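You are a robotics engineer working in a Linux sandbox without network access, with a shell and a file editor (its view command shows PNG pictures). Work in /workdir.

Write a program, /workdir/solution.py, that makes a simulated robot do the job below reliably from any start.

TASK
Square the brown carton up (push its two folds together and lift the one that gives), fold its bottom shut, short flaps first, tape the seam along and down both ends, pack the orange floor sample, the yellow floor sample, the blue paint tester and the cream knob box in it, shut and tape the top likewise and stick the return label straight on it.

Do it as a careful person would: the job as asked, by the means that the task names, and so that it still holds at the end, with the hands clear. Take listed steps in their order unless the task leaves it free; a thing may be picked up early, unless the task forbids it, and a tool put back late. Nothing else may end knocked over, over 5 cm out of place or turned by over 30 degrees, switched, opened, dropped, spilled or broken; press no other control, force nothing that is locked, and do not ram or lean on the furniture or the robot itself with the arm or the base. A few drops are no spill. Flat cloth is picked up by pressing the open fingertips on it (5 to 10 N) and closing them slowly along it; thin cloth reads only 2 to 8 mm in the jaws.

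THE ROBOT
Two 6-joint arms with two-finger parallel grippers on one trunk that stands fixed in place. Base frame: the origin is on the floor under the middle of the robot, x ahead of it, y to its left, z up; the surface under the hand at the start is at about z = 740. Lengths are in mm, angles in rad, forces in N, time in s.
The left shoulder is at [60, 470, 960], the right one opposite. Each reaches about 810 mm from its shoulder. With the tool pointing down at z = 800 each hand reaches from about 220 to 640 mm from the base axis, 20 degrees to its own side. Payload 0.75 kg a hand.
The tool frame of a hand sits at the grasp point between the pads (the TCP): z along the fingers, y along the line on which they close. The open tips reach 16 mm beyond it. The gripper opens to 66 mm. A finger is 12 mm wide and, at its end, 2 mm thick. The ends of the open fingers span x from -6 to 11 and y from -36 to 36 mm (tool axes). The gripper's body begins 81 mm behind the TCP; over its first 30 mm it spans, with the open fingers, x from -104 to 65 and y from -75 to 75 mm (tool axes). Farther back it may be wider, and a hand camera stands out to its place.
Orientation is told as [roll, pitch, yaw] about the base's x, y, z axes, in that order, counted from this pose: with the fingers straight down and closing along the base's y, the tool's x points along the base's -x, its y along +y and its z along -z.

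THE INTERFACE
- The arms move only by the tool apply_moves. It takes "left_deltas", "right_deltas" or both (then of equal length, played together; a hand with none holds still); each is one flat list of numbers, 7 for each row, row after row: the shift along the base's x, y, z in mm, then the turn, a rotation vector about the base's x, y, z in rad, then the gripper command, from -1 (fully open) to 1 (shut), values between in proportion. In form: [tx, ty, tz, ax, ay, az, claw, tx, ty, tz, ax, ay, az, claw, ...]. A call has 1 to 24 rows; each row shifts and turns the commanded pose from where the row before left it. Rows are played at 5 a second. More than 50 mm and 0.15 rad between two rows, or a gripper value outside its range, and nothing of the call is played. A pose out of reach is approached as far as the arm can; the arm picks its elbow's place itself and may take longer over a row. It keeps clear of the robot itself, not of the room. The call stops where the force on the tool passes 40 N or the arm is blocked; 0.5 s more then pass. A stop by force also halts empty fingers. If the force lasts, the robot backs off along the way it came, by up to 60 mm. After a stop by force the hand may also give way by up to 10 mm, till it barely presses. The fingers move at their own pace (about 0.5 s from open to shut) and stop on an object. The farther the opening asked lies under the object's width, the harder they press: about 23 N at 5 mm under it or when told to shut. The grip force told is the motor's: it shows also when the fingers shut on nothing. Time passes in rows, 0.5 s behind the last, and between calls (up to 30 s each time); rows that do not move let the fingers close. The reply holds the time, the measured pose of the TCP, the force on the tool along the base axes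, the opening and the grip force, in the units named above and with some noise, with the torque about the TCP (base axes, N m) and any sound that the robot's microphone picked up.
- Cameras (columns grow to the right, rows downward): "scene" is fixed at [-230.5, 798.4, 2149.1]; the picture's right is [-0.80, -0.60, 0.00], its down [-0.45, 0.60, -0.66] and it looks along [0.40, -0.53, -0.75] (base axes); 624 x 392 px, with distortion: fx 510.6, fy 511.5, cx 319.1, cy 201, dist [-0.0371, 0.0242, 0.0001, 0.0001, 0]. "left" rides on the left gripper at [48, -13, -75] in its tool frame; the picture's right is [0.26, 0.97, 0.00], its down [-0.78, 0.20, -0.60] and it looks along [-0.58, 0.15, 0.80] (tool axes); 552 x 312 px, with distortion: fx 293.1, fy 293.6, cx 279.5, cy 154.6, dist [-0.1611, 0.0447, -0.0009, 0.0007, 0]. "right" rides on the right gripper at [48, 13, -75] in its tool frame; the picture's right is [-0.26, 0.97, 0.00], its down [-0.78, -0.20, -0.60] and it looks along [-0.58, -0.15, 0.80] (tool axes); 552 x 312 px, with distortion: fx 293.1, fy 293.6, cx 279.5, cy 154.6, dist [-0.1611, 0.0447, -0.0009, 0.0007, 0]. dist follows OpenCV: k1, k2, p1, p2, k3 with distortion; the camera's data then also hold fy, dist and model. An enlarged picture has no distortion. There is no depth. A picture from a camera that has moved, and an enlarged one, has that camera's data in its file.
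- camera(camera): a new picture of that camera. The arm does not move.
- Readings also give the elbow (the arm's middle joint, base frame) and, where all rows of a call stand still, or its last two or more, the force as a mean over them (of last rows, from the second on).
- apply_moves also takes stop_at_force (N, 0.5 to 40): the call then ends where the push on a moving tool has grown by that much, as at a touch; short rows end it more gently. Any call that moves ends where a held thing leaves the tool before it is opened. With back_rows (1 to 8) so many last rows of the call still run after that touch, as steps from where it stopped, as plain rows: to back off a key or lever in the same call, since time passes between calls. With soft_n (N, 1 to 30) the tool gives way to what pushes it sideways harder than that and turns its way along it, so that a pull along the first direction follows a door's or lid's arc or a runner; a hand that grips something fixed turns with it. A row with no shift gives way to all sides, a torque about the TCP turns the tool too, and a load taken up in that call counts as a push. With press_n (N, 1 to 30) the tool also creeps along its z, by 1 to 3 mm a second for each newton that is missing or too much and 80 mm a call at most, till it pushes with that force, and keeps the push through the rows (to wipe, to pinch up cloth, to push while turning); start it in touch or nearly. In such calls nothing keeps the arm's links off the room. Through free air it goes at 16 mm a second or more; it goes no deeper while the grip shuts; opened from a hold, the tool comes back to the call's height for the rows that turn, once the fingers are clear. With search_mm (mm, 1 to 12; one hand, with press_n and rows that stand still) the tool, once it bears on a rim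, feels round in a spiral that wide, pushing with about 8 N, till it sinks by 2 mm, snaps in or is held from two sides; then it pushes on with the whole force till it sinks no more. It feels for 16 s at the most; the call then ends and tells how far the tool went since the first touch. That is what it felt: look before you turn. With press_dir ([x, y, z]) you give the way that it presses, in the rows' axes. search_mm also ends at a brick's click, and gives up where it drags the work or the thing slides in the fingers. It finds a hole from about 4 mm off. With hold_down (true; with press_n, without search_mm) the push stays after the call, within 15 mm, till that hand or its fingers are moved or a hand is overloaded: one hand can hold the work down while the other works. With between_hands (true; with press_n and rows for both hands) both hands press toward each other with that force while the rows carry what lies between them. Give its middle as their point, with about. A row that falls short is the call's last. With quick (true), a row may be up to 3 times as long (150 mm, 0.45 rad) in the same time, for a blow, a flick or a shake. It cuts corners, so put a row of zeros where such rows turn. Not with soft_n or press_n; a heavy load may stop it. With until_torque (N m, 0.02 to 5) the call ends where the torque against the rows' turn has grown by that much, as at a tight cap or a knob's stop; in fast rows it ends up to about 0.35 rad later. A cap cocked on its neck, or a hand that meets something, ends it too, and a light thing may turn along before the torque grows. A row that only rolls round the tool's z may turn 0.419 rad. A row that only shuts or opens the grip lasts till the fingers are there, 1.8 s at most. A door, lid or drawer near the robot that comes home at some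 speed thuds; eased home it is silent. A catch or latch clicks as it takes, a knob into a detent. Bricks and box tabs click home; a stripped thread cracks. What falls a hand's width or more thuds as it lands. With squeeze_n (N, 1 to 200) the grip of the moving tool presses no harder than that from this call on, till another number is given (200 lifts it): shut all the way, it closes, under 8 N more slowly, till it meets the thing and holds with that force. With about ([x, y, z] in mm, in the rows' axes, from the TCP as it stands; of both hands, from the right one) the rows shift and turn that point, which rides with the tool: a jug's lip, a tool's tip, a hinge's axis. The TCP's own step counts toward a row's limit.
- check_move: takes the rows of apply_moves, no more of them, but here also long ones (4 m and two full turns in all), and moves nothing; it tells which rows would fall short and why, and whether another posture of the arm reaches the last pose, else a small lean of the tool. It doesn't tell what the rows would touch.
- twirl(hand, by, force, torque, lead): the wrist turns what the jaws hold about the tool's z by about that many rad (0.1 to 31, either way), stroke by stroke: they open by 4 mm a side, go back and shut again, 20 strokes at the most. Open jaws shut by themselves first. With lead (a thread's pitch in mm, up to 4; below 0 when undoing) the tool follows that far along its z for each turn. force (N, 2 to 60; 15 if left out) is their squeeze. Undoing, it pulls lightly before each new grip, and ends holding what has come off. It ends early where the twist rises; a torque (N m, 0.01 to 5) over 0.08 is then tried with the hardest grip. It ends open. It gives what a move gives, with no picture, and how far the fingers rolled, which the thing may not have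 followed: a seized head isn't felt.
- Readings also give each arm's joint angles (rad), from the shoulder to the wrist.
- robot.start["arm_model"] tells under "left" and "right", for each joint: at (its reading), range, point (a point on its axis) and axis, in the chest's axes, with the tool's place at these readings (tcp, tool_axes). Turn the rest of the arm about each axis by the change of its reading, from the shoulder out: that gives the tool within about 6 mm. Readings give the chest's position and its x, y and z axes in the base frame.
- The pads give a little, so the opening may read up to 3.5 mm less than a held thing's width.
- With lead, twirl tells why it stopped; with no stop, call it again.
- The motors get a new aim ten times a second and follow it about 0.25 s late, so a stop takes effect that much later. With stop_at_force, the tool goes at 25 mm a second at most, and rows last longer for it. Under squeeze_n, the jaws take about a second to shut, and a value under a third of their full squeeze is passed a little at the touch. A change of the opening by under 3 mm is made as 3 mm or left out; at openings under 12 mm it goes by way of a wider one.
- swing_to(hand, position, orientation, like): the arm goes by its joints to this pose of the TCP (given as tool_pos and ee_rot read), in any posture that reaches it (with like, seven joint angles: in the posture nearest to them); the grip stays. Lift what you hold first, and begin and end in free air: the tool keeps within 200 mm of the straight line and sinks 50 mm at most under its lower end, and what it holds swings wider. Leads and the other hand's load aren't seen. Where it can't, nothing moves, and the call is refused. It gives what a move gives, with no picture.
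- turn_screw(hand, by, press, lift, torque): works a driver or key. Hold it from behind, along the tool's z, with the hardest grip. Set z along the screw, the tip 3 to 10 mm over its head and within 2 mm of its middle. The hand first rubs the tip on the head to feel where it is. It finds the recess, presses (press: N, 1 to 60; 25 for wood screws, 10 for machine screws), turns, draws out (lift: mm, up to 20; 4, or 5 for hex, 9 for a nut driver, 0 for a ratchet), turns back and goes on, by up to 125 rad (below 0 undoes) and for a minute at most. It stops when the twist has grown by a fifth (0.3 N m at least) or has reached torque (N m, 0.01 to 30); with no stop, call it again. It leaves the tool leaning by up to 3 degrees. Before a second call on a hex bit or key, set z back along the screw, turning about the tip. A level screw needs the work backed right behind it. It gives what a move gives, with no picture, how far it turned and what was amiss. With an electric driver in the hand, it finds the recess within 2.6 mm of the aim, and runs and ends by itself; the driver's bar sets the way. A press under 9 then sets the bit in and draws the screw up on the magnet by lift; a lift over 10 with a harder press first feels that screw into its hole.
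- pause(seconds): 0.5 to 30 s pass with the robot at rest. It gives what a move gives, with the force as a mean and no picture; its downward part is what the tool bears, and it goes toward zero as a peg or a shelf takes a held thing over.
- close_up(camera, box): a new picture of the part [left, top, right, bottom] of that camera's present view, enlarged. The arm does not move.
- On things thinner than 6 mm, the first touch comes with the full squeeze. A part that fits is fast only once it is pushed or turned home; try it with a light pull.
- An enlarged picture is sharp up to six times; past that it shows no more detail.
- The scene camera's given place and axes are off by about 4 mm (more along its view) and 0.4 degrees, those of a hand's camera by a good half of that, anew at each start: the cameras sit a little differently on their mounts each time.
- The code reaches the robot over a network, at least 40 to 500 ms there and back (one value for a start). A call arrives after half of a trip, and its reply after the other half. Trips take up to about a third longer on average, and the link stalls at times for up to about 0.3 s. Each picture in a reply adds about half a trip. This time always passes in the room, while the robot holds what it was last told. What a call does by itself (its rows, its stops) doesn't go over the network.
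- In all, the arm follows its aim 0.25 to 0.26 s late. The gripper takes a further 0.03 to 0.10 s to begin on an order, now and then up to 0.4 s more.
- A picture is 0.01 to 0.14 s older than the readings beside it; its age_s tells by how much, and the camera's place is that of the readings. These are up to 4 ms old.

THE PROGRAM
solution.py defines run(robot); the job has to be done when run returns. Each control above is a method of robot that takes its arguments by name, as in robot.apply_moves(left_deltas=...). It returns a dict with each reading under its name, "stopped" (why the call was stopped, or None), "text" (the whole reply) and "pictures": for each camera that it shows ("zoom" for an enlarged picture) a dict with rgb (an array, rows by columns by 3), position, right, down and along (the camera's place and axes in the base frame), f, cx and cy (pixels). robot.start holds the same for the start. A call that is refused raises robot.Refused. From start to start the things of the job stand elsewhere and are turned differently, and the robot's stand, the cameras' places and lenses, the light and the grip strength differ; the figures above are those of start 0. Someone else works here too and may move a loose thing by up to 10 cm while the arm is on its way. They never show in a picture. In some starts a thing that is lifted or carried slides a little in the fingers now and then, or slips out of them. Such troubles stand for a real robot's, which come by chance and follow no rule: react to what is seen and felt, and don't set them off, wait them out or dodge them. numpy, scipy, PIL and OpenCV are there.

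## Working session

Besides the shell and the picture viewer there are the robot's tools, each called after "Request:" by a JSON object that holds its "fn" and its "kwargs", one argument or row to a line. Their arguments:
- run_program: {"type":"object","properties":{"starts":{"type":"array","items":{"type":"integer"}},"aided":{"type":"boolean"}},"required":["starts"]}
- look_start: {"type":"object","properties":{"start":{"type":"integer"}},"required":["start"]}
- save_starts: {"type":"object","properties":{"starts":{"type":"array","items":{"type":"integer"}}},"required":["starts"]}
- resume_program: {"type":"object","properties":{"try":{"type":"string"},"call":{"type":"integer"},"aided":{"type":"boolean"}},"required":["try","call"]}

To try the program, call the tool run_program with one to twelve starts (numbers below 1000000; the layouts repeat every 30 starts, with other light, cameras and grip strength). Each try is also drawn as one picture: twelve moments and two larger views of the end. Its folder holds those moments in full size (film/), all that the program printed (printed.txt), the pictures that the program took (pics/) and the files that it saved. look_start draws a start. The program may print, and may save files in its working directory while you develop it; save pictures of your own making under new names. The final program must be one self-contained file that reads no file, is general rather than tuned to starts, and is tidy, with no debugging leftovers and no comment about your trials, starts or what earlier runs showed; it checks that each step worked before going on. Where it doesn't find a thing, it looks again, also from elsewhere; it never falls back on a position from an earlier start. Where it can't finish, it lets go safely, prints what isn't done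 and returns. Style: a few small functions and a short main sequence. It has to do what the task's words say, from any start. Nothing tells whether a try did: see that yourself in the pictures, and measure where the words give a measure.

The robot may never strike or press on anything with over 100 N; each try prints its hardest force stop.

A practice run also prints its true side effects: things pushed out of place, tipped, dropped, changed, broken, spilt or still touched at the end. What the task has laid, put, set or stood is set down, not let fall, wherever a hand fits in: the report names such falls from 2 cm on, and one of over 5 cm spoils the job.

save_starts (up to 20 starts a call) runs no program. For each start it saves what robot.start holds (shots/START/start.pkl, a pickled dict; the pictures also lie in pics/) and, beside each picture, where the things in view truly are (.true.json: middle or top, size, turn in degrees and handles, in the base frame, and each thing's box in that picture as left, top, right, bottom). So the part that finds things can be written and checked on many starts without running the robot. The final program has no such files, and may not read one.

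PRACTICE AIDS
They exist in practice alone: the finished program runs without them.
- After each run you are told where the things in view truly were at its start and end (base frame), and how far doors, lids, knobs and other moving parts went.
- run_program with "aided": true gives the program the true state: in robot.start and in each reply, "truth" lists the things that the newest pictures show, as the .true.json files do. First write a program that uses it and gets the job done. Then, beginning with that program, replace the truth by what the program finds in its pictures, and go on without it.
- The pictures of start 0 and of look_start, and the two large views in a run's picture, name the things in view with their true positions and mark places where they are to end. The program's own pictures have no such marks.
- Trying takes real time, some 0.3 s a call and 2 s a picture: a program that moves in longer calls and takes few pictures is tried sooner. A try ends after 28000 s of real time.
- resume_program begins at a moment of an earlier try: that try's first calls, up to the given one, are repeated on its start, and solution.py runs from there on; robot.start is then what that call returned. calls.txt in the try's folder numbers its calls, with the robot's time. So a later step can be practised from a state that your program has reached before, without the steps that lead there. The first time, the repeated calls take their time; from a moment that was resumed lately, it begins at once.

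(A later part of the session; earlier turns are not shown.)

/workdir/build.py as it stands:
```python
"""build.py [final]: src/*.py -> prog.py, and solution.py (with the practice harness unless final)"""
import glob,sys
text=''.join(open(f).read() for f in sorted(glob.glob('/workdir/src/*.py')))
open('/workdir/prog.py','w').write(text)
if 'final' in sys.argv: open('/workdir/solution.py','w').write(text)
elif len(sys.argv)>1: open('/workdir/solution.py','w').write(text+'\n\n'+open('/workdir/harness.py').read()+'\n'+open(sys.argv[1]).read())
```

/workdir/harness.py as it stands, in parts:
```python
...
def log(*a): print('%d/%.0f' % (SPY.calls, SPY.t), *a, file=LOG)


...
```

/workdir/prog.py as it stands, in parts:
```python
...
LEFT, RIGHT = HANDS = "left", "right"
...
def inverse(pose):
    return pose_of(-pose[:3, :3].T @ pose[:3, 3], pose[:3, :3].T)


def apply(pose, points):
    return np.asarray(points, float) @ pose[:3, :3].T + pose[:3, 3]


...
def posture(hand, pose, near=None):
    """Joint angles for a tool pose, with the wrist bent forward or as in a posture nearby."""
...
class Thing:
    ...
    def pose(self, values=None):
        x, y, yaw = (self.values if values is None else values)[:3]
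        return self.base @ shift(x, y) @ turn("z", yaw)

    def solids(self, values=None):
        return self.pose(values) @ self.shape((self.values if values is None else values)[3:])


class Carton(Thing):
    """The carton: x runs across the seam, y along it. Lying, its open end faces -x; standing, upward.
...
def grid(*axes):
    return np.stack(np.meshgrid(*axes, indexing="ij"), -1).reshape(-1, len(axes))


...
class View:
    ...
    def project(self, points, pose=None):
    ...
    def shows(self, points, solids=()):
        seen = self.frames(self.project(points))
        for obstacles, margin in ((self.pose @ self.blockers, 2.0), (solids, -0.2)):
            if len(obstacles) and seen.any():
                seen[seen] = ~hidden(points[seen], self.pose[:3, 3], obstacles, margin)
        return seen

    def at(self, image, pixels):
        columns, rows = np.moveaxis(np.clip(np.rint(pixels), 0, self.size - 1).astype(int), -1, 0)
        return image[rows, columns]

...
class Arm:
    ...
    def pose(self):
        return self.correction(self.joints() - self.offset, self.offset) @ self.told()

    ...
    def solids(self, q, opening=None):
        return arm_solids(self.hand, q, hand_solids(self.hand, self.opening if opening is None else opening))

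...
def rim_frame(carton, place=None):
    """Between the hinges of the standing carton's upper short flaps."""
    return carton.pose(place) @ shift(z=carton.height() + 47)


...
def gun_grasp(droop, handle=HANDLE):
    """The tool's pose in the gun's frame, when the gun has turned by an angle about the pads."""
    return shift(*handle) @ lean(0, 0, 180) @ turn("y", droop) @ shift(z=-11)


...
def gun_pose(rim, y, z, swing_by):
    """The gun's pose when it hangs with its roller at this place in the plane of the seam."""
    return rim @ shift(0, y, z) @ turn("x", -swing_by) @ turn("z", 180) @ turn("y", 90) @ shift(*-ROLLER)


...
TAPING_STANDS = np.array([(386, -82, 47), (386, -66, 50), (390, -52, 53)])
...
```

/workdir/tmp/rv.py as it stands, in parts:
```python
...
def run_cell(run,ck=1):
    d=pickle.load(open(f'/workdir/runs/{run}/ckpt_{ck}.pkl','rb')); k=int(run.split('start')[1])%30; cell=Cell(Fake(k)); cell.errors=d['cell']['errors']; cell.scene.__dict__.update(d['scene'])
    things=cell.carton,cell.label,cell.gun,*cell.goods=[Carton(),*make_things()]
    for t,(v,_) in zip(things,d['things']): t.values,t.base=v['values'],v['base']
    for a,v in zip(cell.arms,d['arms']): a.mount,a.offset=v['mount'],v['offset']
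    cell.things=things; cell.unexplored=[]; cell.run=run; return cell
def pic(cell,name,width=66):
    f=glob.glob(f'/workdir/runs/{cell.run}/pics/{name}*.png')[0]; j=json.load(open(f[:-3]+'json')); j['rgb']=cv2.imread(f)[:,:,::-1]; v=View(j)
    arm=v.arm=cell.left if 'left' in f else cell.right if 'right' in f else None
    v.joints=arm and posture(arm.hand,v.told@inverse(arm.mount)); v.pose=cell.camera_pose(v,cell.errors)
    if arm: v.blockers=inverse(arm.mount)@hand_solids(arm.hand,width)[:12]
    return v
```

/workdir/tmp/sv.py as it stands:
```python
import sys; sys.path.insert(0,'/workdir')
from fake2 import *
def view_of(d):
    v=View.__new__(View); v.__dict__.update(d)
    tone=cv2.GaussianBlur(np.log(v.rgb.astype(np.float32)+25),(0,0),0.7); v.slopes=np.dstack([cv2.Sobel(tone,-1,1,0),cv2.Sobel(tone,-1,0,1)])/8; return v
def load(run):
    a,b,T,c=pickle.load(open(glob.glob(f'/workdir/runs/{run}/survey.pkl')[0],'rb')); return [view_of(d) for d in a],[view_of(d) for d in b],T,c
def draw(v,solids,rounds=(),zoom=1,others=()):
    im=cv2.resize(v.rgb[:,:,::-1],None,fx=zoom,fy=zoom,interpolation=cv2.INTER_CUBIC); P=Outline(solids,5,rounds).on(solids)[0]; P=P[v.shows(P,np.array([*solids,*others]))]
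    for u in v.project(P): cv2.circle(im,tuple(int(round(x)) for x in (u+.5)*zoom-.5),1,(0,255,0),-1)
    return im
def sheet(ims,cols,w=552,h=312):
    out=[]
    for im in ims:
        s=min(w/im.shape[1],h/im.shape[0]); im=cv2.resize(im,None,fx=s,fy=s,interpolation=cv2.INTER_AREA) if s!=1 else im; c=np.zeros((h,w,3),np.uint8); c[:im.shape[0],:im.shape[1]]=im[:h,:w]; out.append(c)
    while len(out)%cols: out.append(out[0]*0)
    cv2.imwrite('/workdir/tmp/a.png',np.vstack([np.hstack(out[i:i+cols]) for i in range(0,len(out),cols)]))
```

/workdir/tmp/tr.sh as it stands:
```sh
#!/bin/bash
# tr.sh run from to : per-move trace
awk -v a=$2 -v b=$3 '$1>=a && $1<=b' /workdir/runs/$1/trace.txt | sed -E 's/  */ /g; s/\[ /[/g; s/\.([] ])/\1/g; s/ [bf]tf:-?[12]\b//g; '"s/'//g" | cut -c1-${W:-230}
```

View /workdir/tmp/a.png

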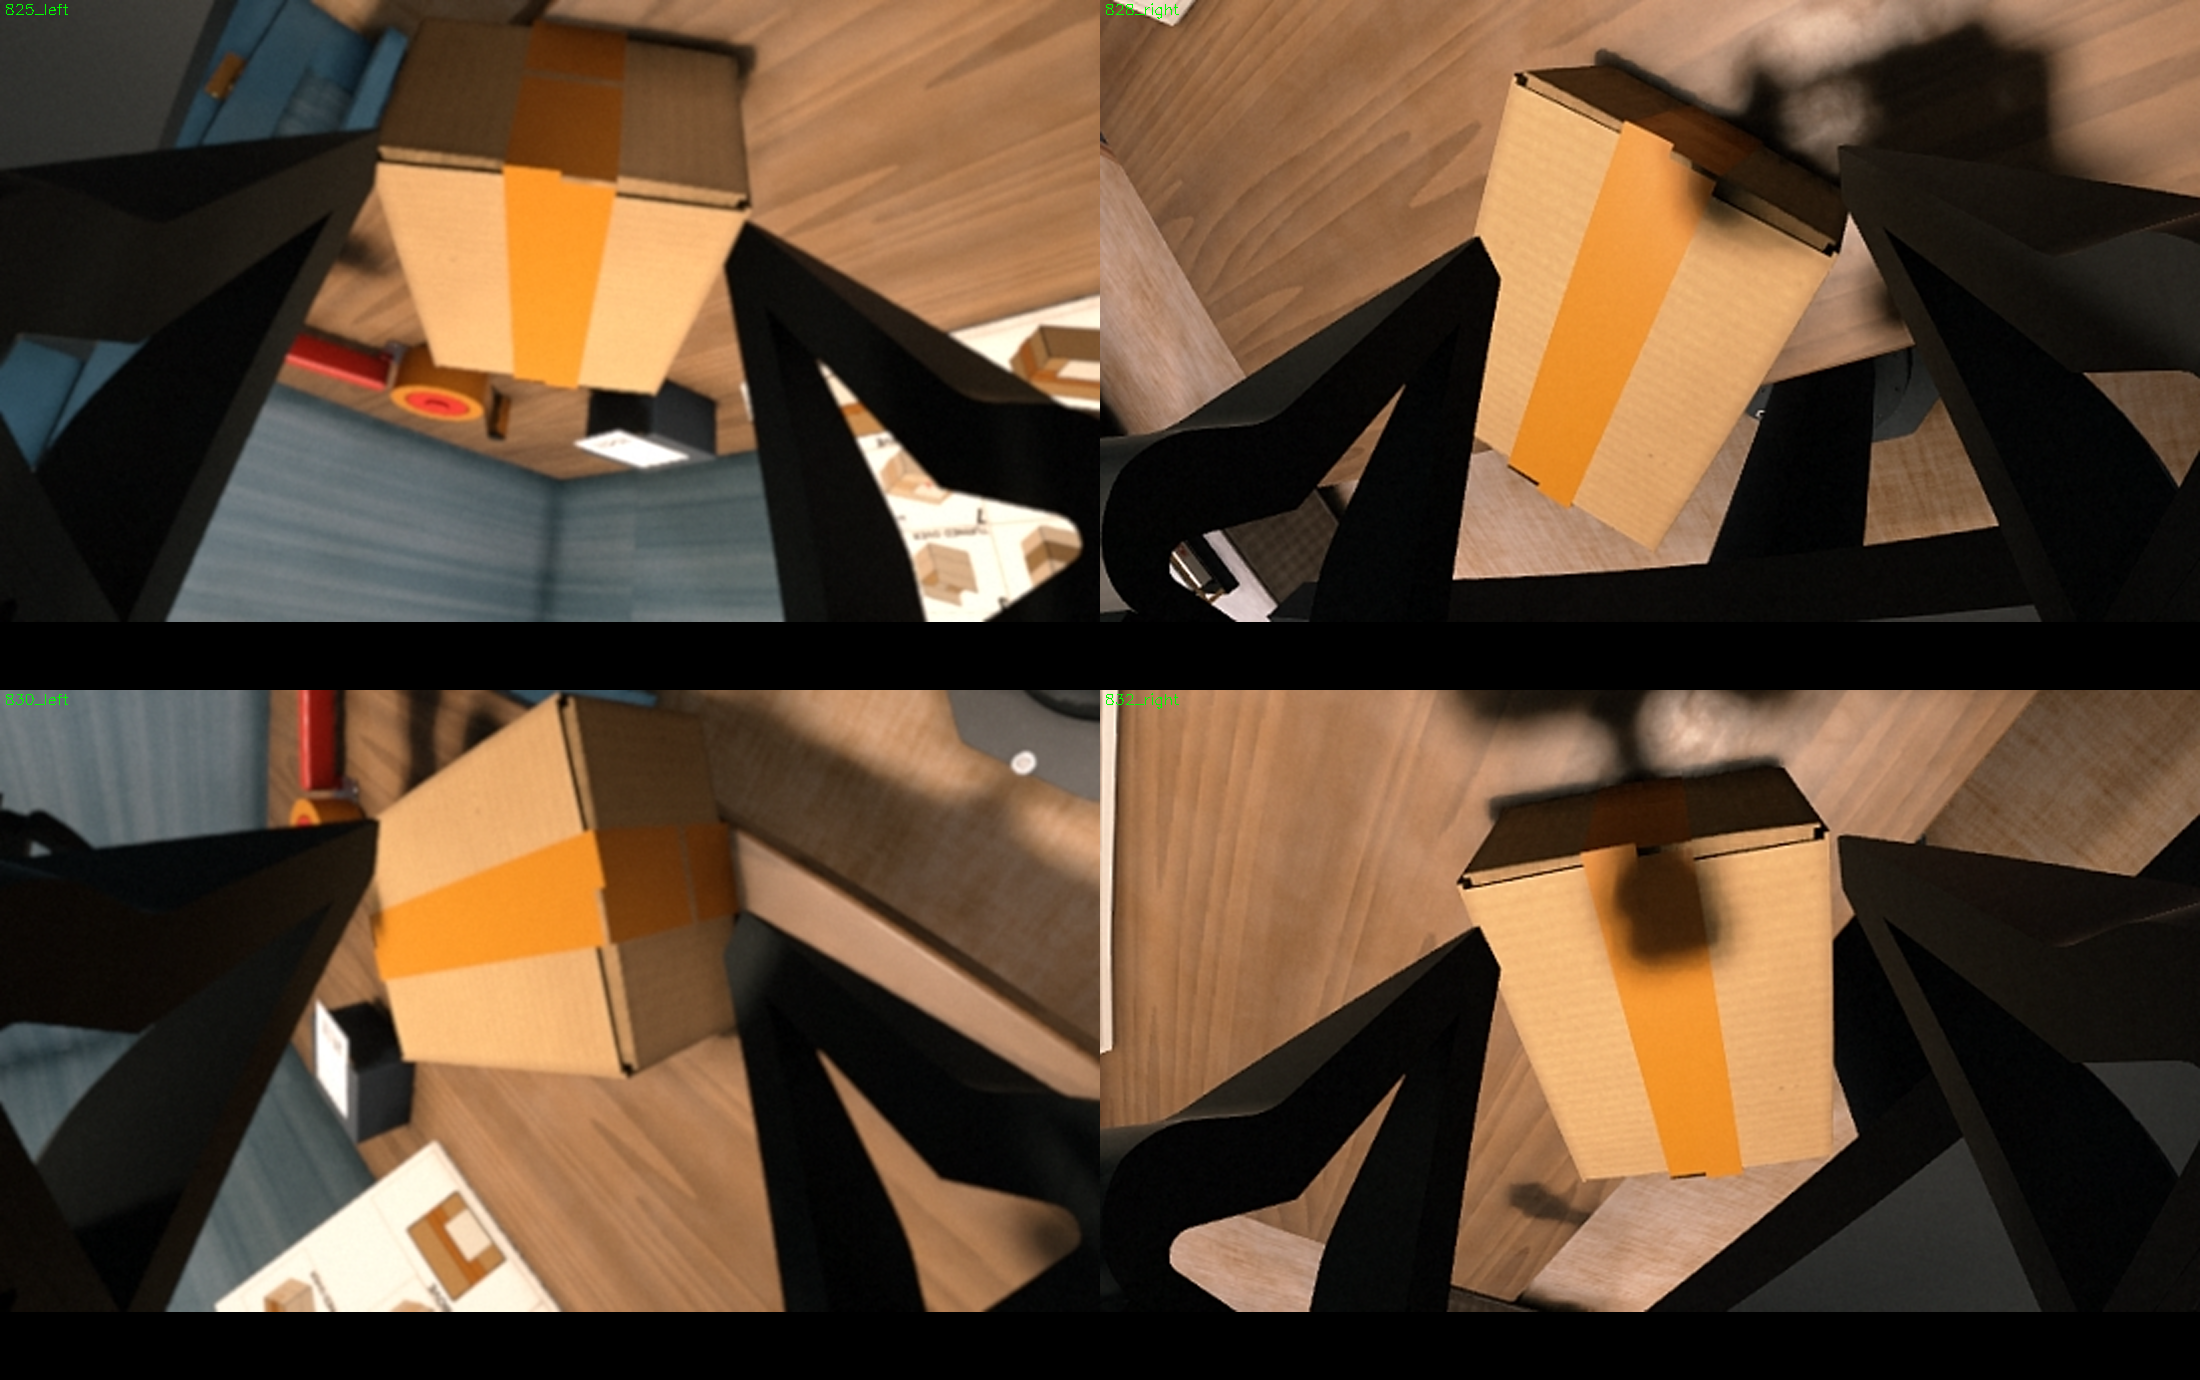

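```bash
cd /workdir; cat tmp/rv.py; cat tmp/ed.py; cat tmp/sheet.py; cat runs/096_start10/pics/828_right.json | head -c 700; tail -22 runs/096_start10/calls.txt | cut -c1-100
```

```text
"""views of a run, from its pics/ and a checkpoint"""
from sv import *
import prog,os
def run_cell(run,ck=1):
    d=pickle.load(open(f'/workdir/runs/{run}/ckpt_{ck}.pkl','rb')); k=int(run.split('start')[1])%30; cell=Cell(Fake(k)); cell.errors=d['cell']['errors']; cell.scene.__dict__.update(d['scene'])
    things=cell.carton,cell.label,cell.gun,*cell.goods=[Carton(),*make_things()]
    for t,(v,_) in zip(things,d['things']): t.values,t.base=v['values'],v['base']
    for a,v in zip(cell.arms,d['arms']): a.mount,a.offset=v['mount'],v['offset']
    cell.things=things; cell.unexplored=[]; cell.run=run; return cell
def pic(cell,name,width=66):
    f=glob.glob(f'/workdir/runs/{cell.run}/pics/{name}*.png')[0]; j=json.load(open(f[:-3]+'json')); j['rgb']=cv2.imread(f)[:,:,::-1]; v=View(j)
    arm=v.arm=cell.left if 'left' in f else cell.right if 'right' in f else None
    v.joints=arm and posture(arm.hand,v.told@inverse(arm.mount)); v.pose=cell.camera_pose(v,cell.errors)
    if arm: v.blockers=inverse(arm.mount)@hand_solids(arm.hand,width)[:12]
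    return v
def sub(f,a,b,n=1):
    import glob
    f=glob.glob('/workdir/src/%s_*.py'%f)[0] if str(f).isdigit() else '/workdir/'+f
    s=open(f).read(); assert s.count(a)==n,(f,a,s.count(a)); open(f,'w').write(s.replace(a,b))
def redef(f,name,text):
    """replaces a top-level function"""
    import glob,re
    f=glob.glob('/workdir/src/%s_*.py'%f)[0]; s=open(f).read()
    m=re.search(r'^(def|class) %s\b.*?(?=\n\n\n|\n?\Z)'%name,s,re.S|re.M); assert m,name
    open(f,'w').write(s[:m.start()]+text.strip('\n')+s[m.end():])
import sys,cv2,glob,numpy as np
# sheet.py out cols width files...
out,cols,w=sys.argv[1],int(sys.argv[2]),int(sys.argv[3]); fs=sys.argv[4:]
ims=[]
for f in fs:
    im=cv2.imread(f); h=int(w*0.628); s=min(w/im.shape[1],h/im.shape[0])
    im=cv2.resize(im,None,fx=s,fy=s,interpolation=cv2.INTER_CUBIC if s>1 else cv2.INTER_AREA)
    c=np.zeros((h,w,3),np.uint8); c[:min(h,im.shape[0]),:min(w,im.shape[1])]=im[:h,:w]
    cv2.putText(c,f.split('/')[-1][:-4],(4,14),0,0.5,(0,255,0),1); ims.append(c)
while len(ims)%cols: ims.append(np.zeros_like(ims[0]))
cv2.imwrite(out,np.vstack([np.hstack(ims[i:i+cols]) for i in range(0,len(ims),cols)]))
{"position": [462.2, -272.5, 1076.6], "right": [-0.5122, -0.7678, -0.385], "down": [-0.8273, 0.3205, 0.4612], "along": [-0.2308, 0.5547, -0.7994], "f": 293.1, "cx": 279.5, "cy": 154.6, "fy": 293.6, "dist": [-0.1611, 0.0447, -0.0009, 0.0007, 0], "model": "radial", "age_s": 0.11}756 1669.6 s camera
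757 1675.1 s apply_moves
758 1680.6 s apply_moves
759 1683.8 s apply_moves
760 1683.9 s camera
761 1686.3 s apply_moves
762 1686.4 s camera
763 1691.9 s apply_moves
764 1695.5 s apply_moves
765 1695.7 s camera
766 1699.1 s apply_moves
767 1699.2 s camera
768 1702.2 s apply_moves
769 1702.3 s camera
770 1702.5 s close_up
771 1703.4 s apply_moves
772 1704.8 s apply_moves
773 1705.8 s apply_moves
774 1707.2 s apply_moves
775 1711.0 s apply_moves
776 1716.3 s apply_moves
777 1717.3 s apply_moves
```

```bash
cd /workdir/tmp; cat > t40.py <<'E'
from rv import *
np.set_printoptions(precision=2,suppress=True,linewidth=200)
cell=run_cell('096_start10',9)
d=pickle.load(open('/workdir/runs/096_start10/760_Carton.pkl','rb')); print(d[2]['values'], d[1]['brown carton']['centre'], d[1]['brown carton']['yaw'])
c=cell.carton; c.values=d[2]['values']
rim=rim_frame(c); solids=c.solids()
track = [(-114, -27), (-114, -6), *[(y, 7.5) for y in np.linspace(-101, 101, 12)], (114, -6), (114, -27)]
points = apply(rim, grid((-15, -9, 9, 15, -42, -34, 34, 42), [0], [0]) + np.insert(track, 0, 0, axis=1)[:, None])
ims=[]
for n in ('825','828','830','832'):
    view=pic(cell,n)
    tones = np.log(view.at(cv2.blur(view.rgb, (3, 3)), view.project(points)) + 6.0) @ [1, 0, -1]
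    clear = view.shows(points.reshape(-1, 3), solids).reshape(-1, 8).all(1)
    print(n,clear*1,(np.median(tones[:, :4], 1) - np.median(tones[:, 4:], 1)))
    print(view.at(view.rgb,view.project(points[[0,1,14,15]][:,[1,5]])).reshape(4,6).tolist(), apply(inverse(rim),view.pose[:3,3]))
    im=cv2.resize(view.rgb[:,:,::-1],None,fx=2,fy=2)
    for p in view.project(points).reshape(-1,2): cv2.circle(im,tuple(int(x) for x in 2*p+0.5),1,(0,255,0),-1)
    ims.append(im)
cv2.imwrite('a.png',np.hstack([ims[1][:400,300:850],ims[3][:400,250:800]]))
E
cd ..; python3 build.py; cd tmp; timeout 100 python3 t40.py
```

```text
[387.61 -84.31  40.82  87.3   90.    95.18  90.    96.52] [456.0, -35.0, 792.0] -49.0
825 [0 0 0 0 0 0 0 0 0 0 0 0 0 0 1 1] [ 0.53 -0.19 -0.18 -0.05  0.05 -0.03  0.18  0.85  0.88  0.92  0.94  0.94  0.98  1.    1.02  0.68]
[[188, 119, 52, 140, 97, 61], [161, 114, 74, 51, 27, 10], [255, 153, 39, 252, 187, 122], [251, 154, 50, 135, 98, 59]] [  7.09 295.51 136.51]
828 [1 0 0 0 0 0 0 0 0 0 0 0 0 0 0 0] [0.37 0.36 0.44 0.57 0.68 0.78 0.85 0.93 0.99 1.01 1.04 1.07 0.06 0.04 0.01 1.05]
[[69, 36, 11, 36, 24, 10], [204, 128, 66, 34, 25, 12], [182, 141, 115, 180, 137, 109], [228, 137, 35, 182, 142, 115]] [ -57.9  -183.42  210.65]
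830 [0 0 0 0 0 0 0 0 0 0 0 0 0 0 1 1] [0.64 0.04 0.12 0.09 0.08 0.14 0.96 0.92 0.94 0.97 1.   1.   1.03 1.   1.   0.92]
[[147, 86, 31, 141, 100, 65], [141, 99, 66, 32, 23, 12], [246, 148, 40, 239, 177, 115], [222, 136, 44, 165, 122, 78]] [ 10.39 280.76 150.6 ]
832 [1 0 0 0 0 0 0 0 0 0 0 0 0 0 0 0] [ 0.39  0.62  0.79  0.94  0.82  0.84  0.94  0.97  1.    1.    0.99  1.04 -0.03 -0.02 -0.03  0.67]
[[44, 22, 6, 36, 19, 3], [52, 27, 8, 150, 110, 70], [190, 147, 118, 197, 153, 124], [231, 143, 49, 185, 141, 105]] [ -24.16 -205.36  209.03]
```

View /workdir/tmp/a.png

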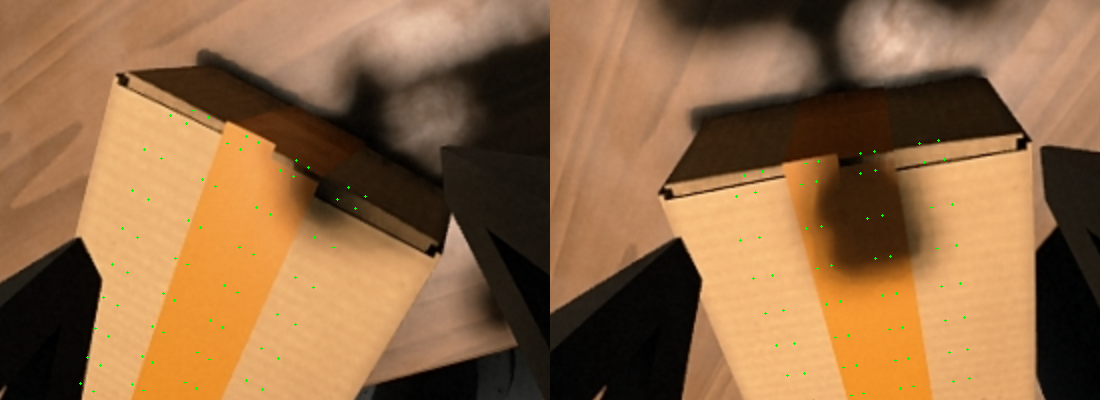

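```bash
cd /workdir/tmp; sed -i "s/^c=cell.carton; c.values=d\[2\]\['values'\]/c=cell.carton; c.values=d[2]['values']; c.pitch,c.sealed=90,True/" t40.py; timeout 100 python3 t40.py
```

```text
[387.61 -84.31  40.82  87.3   90.    95.18  90.    96.52] [456.0, -35.0, 792.0] -49.0
825 [0 0 1 1 1 1 1 1 1 1 1 1 1 1 1 1] [0.93 0.88 0.55 0.87 0.87 0.91 0.93 0.95 0.95 0.97 1.01 0.99 0.99 1.   1.02 0.93]
[[254, 164, 48, 255, 198, 128], [255, 167, 53, 255, 200, 133], [106, 54, 11, 75, 50, 27], [107, 55, 13, 75, 51, 27]] [  7.09 295.51 166.01]
828 [0 0 1 1 1 1 1 1 1 1 1 1 1 1 0 0] [0.52 0.4  0.39 0.46 0.59 0.69 0.78 0.83 0.91 0.95 1.   1.02 1.05 1.03 1.07 1.03]
[[65, 30, 6, 43, 26, 10], [71, 35, 9, 44, 28, 12], [227, 135, 32, 223, 166, 108], [230, 137, 35, 222, 165, 107]] [ -57.9  -183.42  240.15]
830 [0 0 0 0 1 1 1 1 1 1 1 1 1 1 1 1] [0.94 0.94 0.8  0.95 0.95 0.95 0.97 0.99 1.   1.01 1.03 1.02 1.02 1.02 0.99 0.97]
[[255, 159, 47, 250, 190, 123], [212, 124, 31, 157, 111, 65], [102, 53, 12, 74, 50, 27], [100, 51, 11, 73, 49, 26]] [ 10.39 280.76 180.1 ]
832 [0 0 1 1 1 1 1 1 1 1 1 1 1 1 0 0] [0.72 0.56 0.76 0.82 0.91 0.86 0.81 0.9  0.95 0.98 1.03 1.02 1.03 1.   1.04 1.01]
[[52, 23, 4, 40, 24, 9], [50, 22, 3, 42, 28, 12], [233, 140, 38, 230, 172, 113], [238, 143, 39, 228, 169, 110]] [ -24.16 -205.36  238.53]
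```

View /workdir/tmp/a.png

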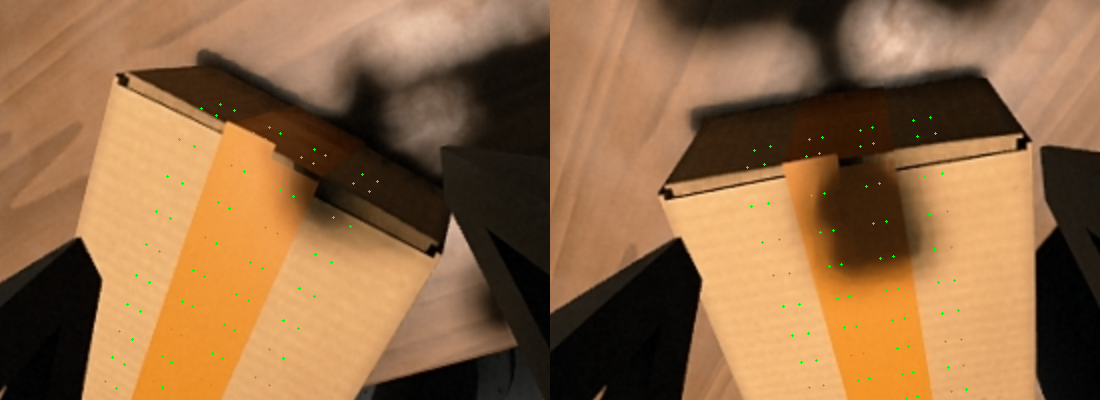

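```bash
cd /workdir; for r in runs/095_* runs/096_*; do awk '/roll \[141\. +3\.\]/{p=1; next} /end_tape/{if(p)print ""; p=0} p{printf "%s|", $0} /tape_shows/{print $0}' $r/log.txt | sed -E 's/  */ /g; s/\[ /[/g; s/\.([] ])/\1/g; s/[0-9]+\/[0-9]+ roll //g; s/read \[-?[0-9]+ ([0-9]+) (-?[0-9]+)\] \[[^]]*\]/\1,\2/g; s/w2//g' | cut -c1-250 | sed "s/^/$(basename $r | sed 's/_start/:/') /" ; done; grep -h "measure_gun" runs/096_start4/log.txt | head -5;  tmp/tr.sh 096_start4 293 299
```

```text
095:0 [141 -0] 142,3 2.0|[133 1] 128,-4 2.0|[129 1] 127,-4 2.0|[125 1] 124,-4 2.3|[121 5] 122,-1 2.7|[117 9] 118,5 3.4|[114 -6] 115,-6 3.8|[111 -8] 114,-9 3.8 rip|
095:0 368/909 tape_shows #..#############
095:0 458/1109 tape_shows #..#############
095:0 [141 -1] 141,-1 2.0|[133 1] 129,-5 2.0 rip|[130 -23] 128,-21 2.3|[126 -19] 126,-24 2.3|[122 -19] 122,-26 3.0|[118 -11] 118,-20 3.8|[115 -8] 115,-16 4.1|
095:0 547/1324 tape_shows #..#############
095:11 [141 -0] 143,4 1.8|[133 1] 130,-4 1.8|[129 1] 129,-4 2.0 rip|[126 -21] 127,-19 2.0 rip|[123 -28] 124,-26 2.2 rip|
095:11 382/856 tape_shows ################
095:11 645/1420 tape_shows ######..........
095:11 725/1582 tape_shows ..#####.........
095:11 777/1713 tape_shows ..#####.........
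095:4 [141 -0] 139,4 1.8|[133 1] 127,-4 1.8 rip|[130 -23] 127,-21 1.8|[126 -23] 126,-26 1.8 rip|[123 -30] 125,-32 1.8 rip|
095:4 299/694 tape_shows ################
095:4 563/1240 tape_shows #######.........
095:4 642/1392 tape_shows #######.........
095:4 717/1535 tape_shows #######.........
095:5 [141 0] 139,1 1.7|[133 1] 127,-3 1.8|[129 2] 126,-3 1.8 rip|[126 -22] 123,-23 2.1 rip|[123 -25] 122,-30 2.4 rip|
095:5 419/873 tape_shows ################
095:5 [141 -0] 136,-1 1.7|[133 1] 125,-9 1.8|[129 2] 123,-7 2.0|[125 5] 121,-4 2.4|[121 9] 115,-0 2.9 rip|[118 -9] 112,-11 3.3|[114 -4] 110,-14 3.7|[111 -6] 109,-15 3.7 rip|
095:5 685/1421 tape_shows ################
095:6 [141 0] 140,1 1.8|[133 1] 125,-5 1.8 rip|[130 -23] 125,-20 1.8|[126 -23] 125,-25 1.8 rip|[123 -30] 124,-34 1.8 rip|
095:6 356/773 tape_shows ################
095:7 [141 -0] 142,4 1.6|[133 1] 130,-2 1.6 rip|[130 -23] 130,-20 1.6 rip|[127 -30] 129,-27 1.6 rip|
095:7 354/810 tape_shows ################
095:7 572/1276 tape_shows ................
095:7 676/1510 tape_shows ############....
095:7 760/1681 tape_shows ############....
096:0 [141 0] 138,4 2.0|[133 1] 127,-2 2.0 rip|[130 -23] 126,-20 2.3 rip|[127 -26] 125,-24 2.3 rip|
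096:0 358/882 tape_shows ################
096:0 [141 -1] 135,-1 2.0|[133 1] 123,-6 2.3|[129 5] 120,-3 2.7|[125 9] 116,1 3.0|[122 -11] 115,-12 3.4|[118 -6] 112,-12 3.8|[115 -8] 111,-15 3.8 snap, rip|
096:0 630/1507 tape_shows ##############..
096:0 [141 -3] 136,-5 2.0|[133 1] 124,-9 2.3|[129 5] 120,-5 2.7|[125 9] 117,-1 3.0|[122 -11] 116,-12 3.0|[118 -11] 112,-17 3.8|[115 -8] 110,-18 4.1|
096:0 717/1712 tape_shows ##############..
096:0 [141 0] 138,5 2.0|[133 1] 125,-3 2.3|[129 5] 122,0 2.7|[125 9] 118,5 3.4|[122 -6] 117,-6 3.4|[118 -6] 114,-12 4.1 snap, rip|[115 -5] 113,-11 4.1|
096:0 804/1915 tape_shows ##############..
096:1 370/860 tape_shows ###.............
096:1 411/974 tape_shows ##..............
096:10 [141 0] 138,5 1.6|[133 1] 129,-4 1.6 rip|[130 -23] 128,-21 1.6 rip|[127 -30] 127,-29 1.9|
096:10 329/754 tape_shows ################
096:10 [141 0] 135,0 1.6|[133 1] 126,-6 1.9|[129 5] 124,-3 1.9 rip|[126 -19] 123,-19 1.9 rip|[123 -26] 123,-25 1.9|
096:10 592/1309 tape_shows ..##############
096:10 [141 0] 135,1 1.6|[133 1] 125,-7 1.6|[129 1] 124,-5 1.9 rip|[126 -19] 123,-18 1.9|[122 -19] 121,-21 1.9 rip|[119 -26] 120,-30 2.1|
096:10 685/1511 tape_shows ..##############
096:10 [141 -1] 135,-1 1.6|[133 1] 124,-6 1.9|[129 5] 123,-3 1.9|[125 5] 122,-3 1.9 rip|[122 -19] 121,-19 1.9 rip|[119 -26] 119,-27 2.1|
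096:10 769/1702 tape_shows ..##############
096:3 [141 0] 141,5 1.7|[133 1] 132,-5 1.7 rip|[130 -23] 131,-21 1.7 rip|[127 -30] 130,-29 1.7 rip|
096:3 376/907 tape_shows ################
096:3 641/1502 tape_shows ####............
096:3 688/1650 tape_shows ##..............
096:4 [141 -0] 140,1 1.8|[133 1] 124,-13 1.8|[129 1] 123,-22 1.8 rip|[126 -23] 121,-48 1.8 rip|298/648 !! stopped in row 3 (right hand): the force on the tool passed its limit at 40 N (the readings are from after the stop); the commanded pose is now the me
096:4 330/731 tape_shows ################
096:4 [141 -0] 137,1 1.8|[133 1] 124,-6 1.8|[129 1] 123,-5 1.8|[125 1] 121,-6 1.8 rip|[122 -23] 119,-21 2.2 rip|[119 -25] 116,-26 2.6 rip|
096:4 651/1365 tape_shows ################
096:6 [141 -0] 139,-1 1.8|[133 1] 125,-5 1.8 rip|[130 -23] 125,-24 1.8 rip|[127 -30] 124,-30 1.8|
096:6 373/791 tape_shows ################
096:6 640/1309 tape_shows ###.............
096:7 [141 -0] 136,3 1.6|[133 1] 128,-5 1.6 rip|[130 -23] 127,-22 1.6 rip|[127 -30] 126,-32 1.9 rip|
096:7 380/864 tape_shows ################
096:7 634/1392 tape_shows ####............
096:7 713/1601 tape_shows ##..............
096:8 [141 0] 140,4 1.6|[133 1] 128,-3 1.6 rip|[130 -23] 127,-19 1.6 rip|[127 -30] 127,-27 1.6|
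096:8 373/799 tape_shows ################
096:8 [141 -1] 137,-0 1.6|[133 1] 124,-7 1.6 rip|[130 -23] 124,-22 1.6|[126 -23] 121,-31 2.1 rip|[123 -24] 120,-31 2.1|
096:8 641/1338 tape_shows ################
247/555 measure_gun droop 20 grip 27.7 21.8 true 21
252/566 measure_gun droop 21 grip 27.9 21.8 true 22
260/575 measure_gun droop 27 grip 27.8 21.8 true 27
268/584 measure_gun droop 42 grip 27.7 21.8 true 42
276/593 measure_gun droop 42 grip 27.0 21.8 true 42
293 [end_tape:1577, roll:1526] r err[0 3 -3] w21.8 F[-2 5 -3] q[96 55 30 -71 91 17] | [329 -139 871] -46.0/90 bbf:90 fbf:90 lbf:96 lw:92 rbf:95
294 [end_tape:1578, roll:1526] r err[0 4 -4] w21.8 F[0 -2 -3] q[96 55 31 -71 91 18] | [329 -139 871] -46.0/90 bbf:90 fbf:90 lbf:96 lw:92 rbf:95
295 [end_tape:1581, roll:1526] r err[7 4 -23] w21.8 F[-6 29 -6] q[95 54 38 -71 89 21] | [329 -139 871] -46.0/90 bbf:90 fbf:90 lbf:96 lw:92 rbf:95
296 [end_tape:1581, roll:1526] r err[3 5 -34] w21.8 F[-6 38 -7] q[95 54 40 -71 88 22] | [329 -139 871] -46.0/90 bbf:90 fbf:90 lbf:96 lw:92 rbf:95
297 [end_tape:1581, roll:1526] r err[1 5 -34] w21.8 F[-7 36 -9] q[95 53 45 -71 87 27] | [329 -139 871] -46.0/90 bbf:90 fbf:90 lbf:96 lw:92 rbf:95
298 [end_tape:1581, roll:1526] r err[0 0 0] w22.2 F[-1 -1 -3] q[95 53 48 -71 86 30] | [330 -140 871] -46.0/90 bbf:90 fbf:90 lbf:96 lw:92 rbf:95
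```

```bash
cd /workdir/tmp; cat > t41.py <<'E'
from rv import *
np.set_printoptions(precision=0,suppress=True,linewidth=200)
c=Carton(); c.pitch=90; c.values[3]=90
for sealed in (0,1):
  c.sealed=sealed
  for st in TAPING_STANDS[[0,2]]-[0,0,6*sealed]:
    c.values[:3]=st; rim=rim_frame(c); print('sealed',sealed,st)
    for d in (31,36,42):
        print(' d',d,' | '.join('%d: %s %s'%(lv,posture(RIGHT,gun_pose(rim,141,3,lv)@gun_grasp(d))[[1,2]],posture(RIGHT,gun_pose(rim,125,-30,lv)@gun_grasp(d))[[1,2,4]]) for lv in (52,60,68,76,84)))
E
timeout 100 python3 t41.py; cd ..; tmp/tr.sh 096_start0 596 603
```

```text
sealed 0 [386 -82  47]
 d 31 52: [31. 72.] [30. 79. 68.] | 60: [37. 68.] [36. 75. 73.] | 68: [43. 64.] [42. 71. 76.] | 76: [48. 60.] [48. 67. 80.] | 84: [54. 58.] [54. 63. 83.]
 d 36 52: [34. 65.] [33. 73. 73.] | 60: [40. 60.] [39. 68. 77.] | 68: [46. 55.] [46. 63. 81.] | 76: [52. 51.] [52. 59. 84.] | 84: [58. 48.] [58. 55. 87.]
 d 42 52: [39. 54.] [37. 64. 79.] | 60: [45. 49.] [43. 59. 83.] | 68: [52. 43.] [50. 53. 87.] | 76: [60. 37.] [57. 48. 91.] | 84: [67. 30.] [64. 42. 93.]
sealed 0 [390 -52  53]
 d 31 52: [29. 75.] [29. 82. 63.] | 60: [34. 72.] [35. 78. 68.] | 68: [40. 69.] [40. 75. 72.] | 76: [45. 66.] [46. 72. 75.] | 84: [51. 64.] [52. 69. 79.]
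 d 36 52: [32. 68.] [31. 76. 67.] | 60: [38. 64.] [37. 72. 72.] | 68: [43. 61.] [43. 68. 76.] | 76: [49. 58.] [49. 64. 80.] | 84: [55. 55.] [55. 61. 83.]
 d 42 52: [36. 59.] [35. 67. 74.] | 60: [42. 54.] [41. 63. 78.] | 68: [49. 50.] [47. 59. 82.] | 76: [55. 46.] [54. 54. 86.] | 84: [61. 42.] [60. 50. 89.]
sealed 1 [386 -82  41]
 d 31 52: [44. 64.] [44. 71. 71.] | 60: [51. 57.] [51. 64. 76.] | 68: [58. 48.] [58. 56. 80.] | 76: [66. 39.] [66. 47. 83.] | 84: [76. 28.] [74. 37. 86.]
 d 36 52: [47. 57.] [46. 64. 75.] | 60: [55. 47.] [54. 56. 80.] | 68: [64. 36.] [62. 46. 85.] | 76: [78. 15.] [72. 34. 88.] | 84: [84. 11.] [87. 11. 91.]
 d 42 52: [52. 45.] [50. 55. 81.] | 60: [62. 31.] [59. 44. 87.] | 68: [76. 11.] [70. 28. 92.] | 76: [80. 11.] [83. 11. 96.] | 84: [83. 11.] [87. 11. 97.]
sealed 1 [390 -52  47]
 d 31 52: [42. 67.] [42. 74. 66.] | 60: [49. 61.] [49. 67. 71.] | 68: [56. 54.] [56. 60. 75.] | 76: [63. 47.] [63. 53. 79.] | 84: [70. 39.] [71. 45. 82.]
 d 36 52: [45. 60.] [45. 67. 70.] | 60: [52. 52.] [52. 60. 75.] | 68: [60. 44.] [60. 52. 80.] | 76: [69. 33.] [68. 42. 84.] | 84: [84. 11.] [78. 30. 87.]
 d 42 52: [49. 50.] [48. 58. 76.] | 60: [58. 39.] [56. 49. 82.] | 68: [70. 22.] [66. 38. 87.] | 76: [80. 11.] [80. 17. 91.] | 84: [84. 11.] [87. 11. 93.]
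596 [end_tape:1577, roll:1526] r err[3 -3 -4] w22.0 F[1 -11 -3] q[94 48 59 -75 77 42] | [447 -31 792] -50.0/90 bbf:90 btf:91 fbf:90 ftf:91 lbf:90 ltf:96 lw:90 rbf:90 rtf:95
597 [end_tape:1578, roll:1526] r err[3 -2 -2] w22.0 F[-0 2 -1] q[94 48 60 -76 76 43] | [447 -31 792] -50.0/90 bbf:90 btf:91 fbf:90 ftf:91 lbf:90 ltf:96 lw:90 rbf:90 rtf:95
598 [end_tape:1581, roll:1526] r err[5 -3 -12] w22.3 F[-3 15 -7] q[93 47 62 -76 76 44] | [447 -31 792] -50.0/90 bbf:90 btf:91 fbf:90 ftf:91 lbf:90 ltf:96 lw:90 rbf:90 rtf:95
599 [end_tape:1581, roll:1526] r err[5 -2 -12] w22.7 F[-2 15 -7] q[93 47 63 -77 76 44] | [447 -31 792] -50.0/90 bbf:90 btf:91 fbf:90 ftf:91 lbf:90 ltf:96 lw:90 rbf:90 rtf:95
600 [end_tape:1581, roll:1526] r err[6 -2 -12] w23.0 F[-3 16 -7] q[93 46 64 -77 76 44] | [447 -31 792] -50.0/90 bbf:90 btf:90 fbf:90 ftf:91 lbf:90 ltf:96 lw:90 rbf:90 rtf:95
601 [end_tape:1581, roll:1526] r err[3 -3 -4] w23.4 F[-3 6 -3] q[93 46 66 -77 75 47] | [447 -31 792] -50.0/90 bbf:90 btf:90 fbf:90 ftf:91 lbf:90 ltf:96 lw:90 rbf:90 rtf:95
602 [end_tape:1581, roll:1526] r err[3 -1 -10] w23.8 F[-3 14 -7] q[93 45 67 -77 74 47] | [447 -31 792] -50.0/90 bbf:90 btf:90 fbf:90 ftf:91 lbf:90 ltf:96 lw:90 rbf:90 rtf:95
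603 [end_tape:1581, roll:1526] r err[1 -0 -9] w23.8 F[-3 15 -6] q[93 45 68 -78 74 48] | [447 -31 792] -50.0/90 bbf:90 btf:90 fbf:90 ftf:91 lbf:90 ltf:96 lw:90 rbf:90 rtf:95
```

```bash
cd /workdir/tmp; cat > t41.py <<'E'
from rv import *
np.set_printoptions(precision=0,suppress=True,linewidth=200)
c=Carton(); c.pitch=90; c.values[3]=90
path=[(-220,40,0),(-143,-24,-52),(-125,10,-52),(-124,29,-35),(-102,29,-10),(-102,18,-5),(15,18,0),(85,18,10),(124,18,32)]
for sealed in (1,0):
  c.sealed=sealed
  for st in ([(386,-82,41),(386,-82,47),(390,-52,47),(390,-52,53),(390,-90,53)] if sealed else [(386,-82,47),(390,-52,53)]):
    c.values[:3]=st; rim=rim_frame(c); print('sealed',sealed,st)
    for d in (24,28,32,36,40):
        qs=np.array([posture(RIGHT,gun_pose(rim,*p)@gun_grasp(d)) for p in path])
        lv=max([l for l in range(40,86,2) if all(q[1]<59 and q[2]>44 for q in (posture(RIGHT,gun_pose(rim,*p,l)@gun_grasp(d)) for p in ((141,3),(125,-30))))],default=0)
        print(' d',d,'q4',qs[:,4],'q3',qs[1,3].round(),'q1max',qs[:,1].max().round(),'q2',qs[:,2].min().round(),qs[:,2].max().round(),'level',lv)
E
timeout 100 python3 t41.py
```

```text
sealed 1 (386, -82, 41)
 d 24 q4 [27. 61. 59. 46. 20. 15. 11. 31. 54.] q3 100.0 q1max 35.0 q2 91.0 119.0 level 74
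 d 28 q4 [27. 61. 60. 47. 21. 15. 10. 32. 56.] q3 94.0 q1max 36.0 q2 87.0 116.0 level 70
 d 32 q4 [30. 63. 61. 49. 23. 17. 14. 34. 59.] q3 88.0 q1max 36.0 q2 83.0 113.0 level 66
 d 36 q4 [33. 64. 64. 52. 27. 22. 19. 37. 62.] q3 82.0 q1max 37.0 q2 79.0 110.0 level 62
 d 40 q4 [37. 67. 66. 55. 32. 27. 25. 40. 66.] q3 77.0 q1max 38.0 q2 74.0 106.0 level 54
sealed 1 (386, -82, 47)
 d 24 q4 [33. 63. 61. 51. 27. 22.  4. 24. 49.] q3 94.0 q1max 41.0 q2 90.0 119.0 level 82
 d 28 q4 [34. 64. 63. 52. 28. 22.  3. 24. 51.] q3 88.0 q1max 41.0 q2 86.0 116.0 level 80
 d 32 q4 [36. 66. 65. 54. 30. 24. 10. 27. 53.] q3 83.0 q1max 43.0 q2 82.0 113.0 level 76
 d 36 q4 [39. 69. 68. 57. 33. 28. 16. 30. 56.] q3 78.0 q1max 44.0 q2 78.0 110.0 level 74
 d 40 q4 [42. 72. 71. 60. 38. 32. 23. 35. 60.] q3 73.0 q1max 45.0 q2 73.0 106.0 level 70
sealed 1 (390, -52, 47)
 d 24 q4 [29. 60. 59. 47. 24. 19.  5. 25. 49.] q3 96.0 q1max 41.0 q2 89.0 113.0 level 76
 d 28 q4 [31. 61. 60. 49. 25. 19.  6. 26. 51.] q3 90.0 q1max 42.0 q2 85.0 111.0 level 72
 d 32 q4 [33. 63. 62. 51. 27. 22. 11. 28. 54.] q3 84.0 q1max 43.0 q2 81.0 108.0 level 70
 d 36 q4 [37. 66. 65. 54. 31. 26. 18. 32. 57.] q3 79.0 q1max 45.0 q2 77.0 104.0 level 66
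 d 40 q4 [41. 69. 68. 58. 36. 31. 24. 37. 61.] q3 74.0 q1max 46.0 q2 72.0 101.0 level 58
sealed 1 (390, -52, 53)
 d 24 q4 [36. 63. 62. 52. 31. 26.  5. 17. 43.] q3 90.0 q1max 48.0 q2 75.0 113.0 level 84
 d 28 q4 [37. 65. 64. 54. 32. 26.  6. 18. 45.] q3 84.0 q1max 49.0 q2 71.0 110.0 level 82
 d 32 q4 [39. 68. 67. 57. 34. 28. 12. 22. 48.] q3 79.0 q1max 51.0 q2 66.0 107.0 level 80
 d 36 q4 [43. 71. 71. 60. 38. 32. 18. 26. 51.] q3 74.0 q1max 53.0 q2 60.0 104.0 level 76
 d 40 q4 [47. 75. 74. 64. 42. 36. 24. 31. 55.] q3 70.0 q1max 55.0 q2 54.0 100.0 level 74
sealed 1 (390, -90, 53)
 d 24 q4 [40. 67. 66. 56. 35. 30.  9. 15. 42.] q3 88.0 q1max 48.0 q2 76.0 119.0 level 84
 d 28 q4 [41. 69. 68. 58. 36. 31.  9. 16. 44.] q3 82.0 q1max 49.0 q2 71.0 116.0 level 84
 d 32 q4 [43. 72. 71. 61. 38. 32. 13. 19. 46.] q3 77.0 q1max 50.0 q2 66.0 113.0 level 84
 d 36 q4 [45. 75. 74. 64. 41. 35. 18. 23. 49.] q3 73.0 q1max 52.0 q2 61.0 110.0 level 84
 d 40 q4 [49. 79. 78. 68. 44. 38. 24. 29. 53.] q3 69.0 q1max 55.0 q2 55.0 107.0 level 82
sealed 0 (386, -82, 47)
 d 24 q4 [38. 63. 61. 52. 31. 26. 11. 27. 51.] q3 89.0 q1max 32.0 q2 88.0 109.0 level 84
 d 28 q4 [41. 65. 64. 55. 34. 29. 18. 31. 54.] q3 83.0 q1max 33.0 q2 84.0 106.0 level 84
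 d 32 q4 [45. 68. 67. 59. 39. 34. 24. 36. 58.] q3 78.0 q1max 35.0 q2 80.0 102.0 level 84
 d 36 q4 [49. 71. 71. 62. 44. 39. 31. 41. 63.] q3 74.0 q1max 37.0 q2 75.0 98.0 level 84
 d 40 q4 [54. 75. 75. 67. 49. 44. 37. 46. 67.] q3 70.0 q1max 39.0 q2 70.0 94.0 level 72
sealed 0 (390, -52, 53)
 d 24 q4 [42. 64. 63. 54. 35. 30. 13. 21. 45.] q3 85.0 q1max 40.0 q2 73.0 103.0 level 84
 d 28 q4 [45. 67. 66. 58. 38. 33. 19. 26. 49.] q3 80.0 q1max 42.0 q2 68.0 100.0 level 84
 d 32 q4 [49. 70. 70. 62. 43. 37. 26. 32. 53.] q3 75.0 q1max 44.0 q2 63.0 96.0 level 84
 d 36 q4 [54. 74. 74. 66. 48. 42. 32. 38. 57.] q3 71.0 q1max 47.0 q2 56.0 92.0 level 84
 d 40 q4 [60. 79. 78. 71. 53. 48. 39. 44. 62.] q3 68.0 q1max 50.0 q2 49.0 88.0 level 84
```

```bash
cd /workdir/tmp; cat t13.py | cut -c1-220; cat sv.py | cut -c1-200 | head -30
```

```text
from off import *
prog.watch_carton=lambda *a,**k: True
prog.is_there=lambda *a,**k: 1
def mg(cell):
    cell.n=getattr(cell,'n',0)+1; d=(50,50,35)[(cell.n-1)%3]; cell.right.grasp=gun_grasp(d); cell.droop=50; return d
prog.measure_gun=mg; prog.check_grasp=lambda *a: 0; prog.check_pinch=lambda *a: 0
Cell.hand_view=lambda *a: None; Cell.scene_view=lambda *a: None
Arm.width=lambda s: breadth(s.load) if s.load else s.reading[s.hand+'_gripper_width'] if s.opening else s.fake
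Arm.fake=0
pu=prog.pick_up
def pick(cell,arm,thing,*a):
    arm.fake=breadth(thing); cell.but=[cell.carton,thing]; pu(cell,arm,thing,*a); arm.fake=0
prog.pick_up=pick
def lg(cell): print('  let_go',sys.exc_info()[1]); raise SystemError
prog.let_go=lg
import time
prog.roller_lag=lambda cell: np.zeros(3)
ps=prog.press_shut
def press(cell,*a):
    try: ps(cell,*a)
    except Trouble as e:
        if 'did not shut' not in str(e): raise
    cell.carton.values[:3]+=5,0,-3.5
prog.press_shut=press
for k in [int(a) for a in sys.argv[1:]] or range(30):
    r,cell=world(k); c=cell.carton; out=''; rest(cell); cell.worst={}; t0=time.time()
    def S(tag,f,*a):
        global out
        f(cell,*a); out+=report(cell,tag,6)
    try:
        S('clear',clear_bench); cell.but=[c]; rest(cell); p=roomiest(cell,FLAT_PLACES,(262,380),6); out+=' '+str(p)
        S('slide',slide,p); S('hook',raise_flap,2); c.values[FAR]=-38; S('lift',lift_wall); rest(cell); S('up',stand_up,FIRST_STAND); S('short',fold_short_flaps); S('long',fold_long_flaps,roomiest(cell,TAPING_STANDS-[0,0
        S('take',take_gun); S('start',start_tape); S('tape',run_tape); S('end',end_tape); S('off',draw_off); S('put',put_gun_back); rest(cell); S('lay',lay_down,LYING); rest(cell); S('up2',stand_up,PACKING_STAND); rest(c
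        for t in cell.goods: S('stow',stow,t)
        S('short2',fold_short_flaps); S('long2',fold_long_flaps,roomiest(cell,TAPING_STANDS-[0,0,6*c.sealed],(166,226),20)); S('take',take_gun); S('start',start_tape); S('tape',run_tape); S('end',end_tape); S('off',draw_
    except (Trouble,SystemError) as e:
        import traceback; out+=' [%s %s]'%(e,[f.name for f in traceback.extract_tb(sys.exc_info()[2])][2:])
    print(k,out,r.n,round(r.t),'%.0fs'%(time.time()-t0),flush=True)
import sys; sys.path.insert(0,'/workdir')
from fake2 import *
def view_of(d):
    v=View.__new__(View); v.__dict__.update(d)
    tone=cv2.GaussianBlur(np.log(v.rgb.astype(np.float32)+25),(0,0),0.7); v.slopes=np.dstack([cv2.Sobel(tone,-1,1,0),cv2.Sobel(tone,-1,0,1)])/8; return v
def load(run):
    a,b,T,c=pickle.load(open(glob.glob(f'/workdir/runs/{run}/survey.pkl')[0],'rb')); return [view_of(d) for d in a],[view_of(d) for d in b],T,c
def draw(v,solids,rounds=(),zoom=1,others=()):
    im=cv2.resize(v.rgb[:,:,::-1],None,fx=zoom,fy=zoom,interpolation=cv2.INTER_CUBIC); P=Outline(solids,5,rounds).on(solids)[0]; P=P[v.shows(P,np.array([*solids,*others]))]
    for u in v.project(P): cv2.circle(im,tuple(int(round(x)) for x in (u+.5)*zoom-.5),1,(0,255,0),-1)
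    return im
def sheet(ims,cols,w=552,h=312):
    out=[]
    for im in ims:
        s=min(w/im.shape[1],h/im.shape[0]); im=cv2.resize(im,None,fx=s,fy=s,interpolation=cv2.INTER_AREA) if s!=1 else im; c=np.zeros((h,w,3),np.uint8); c[:im.shape[0],:im.shape[1]]=im[:h,:w]; out.app
    while len(out)%cols: out.append(out[0]*0)
    cv2.imwrite('/workdir/tmp/a.png',np.vstack([np.hstack(out[i:i+cols]) for i in range(0,len(out),cols)]))
```

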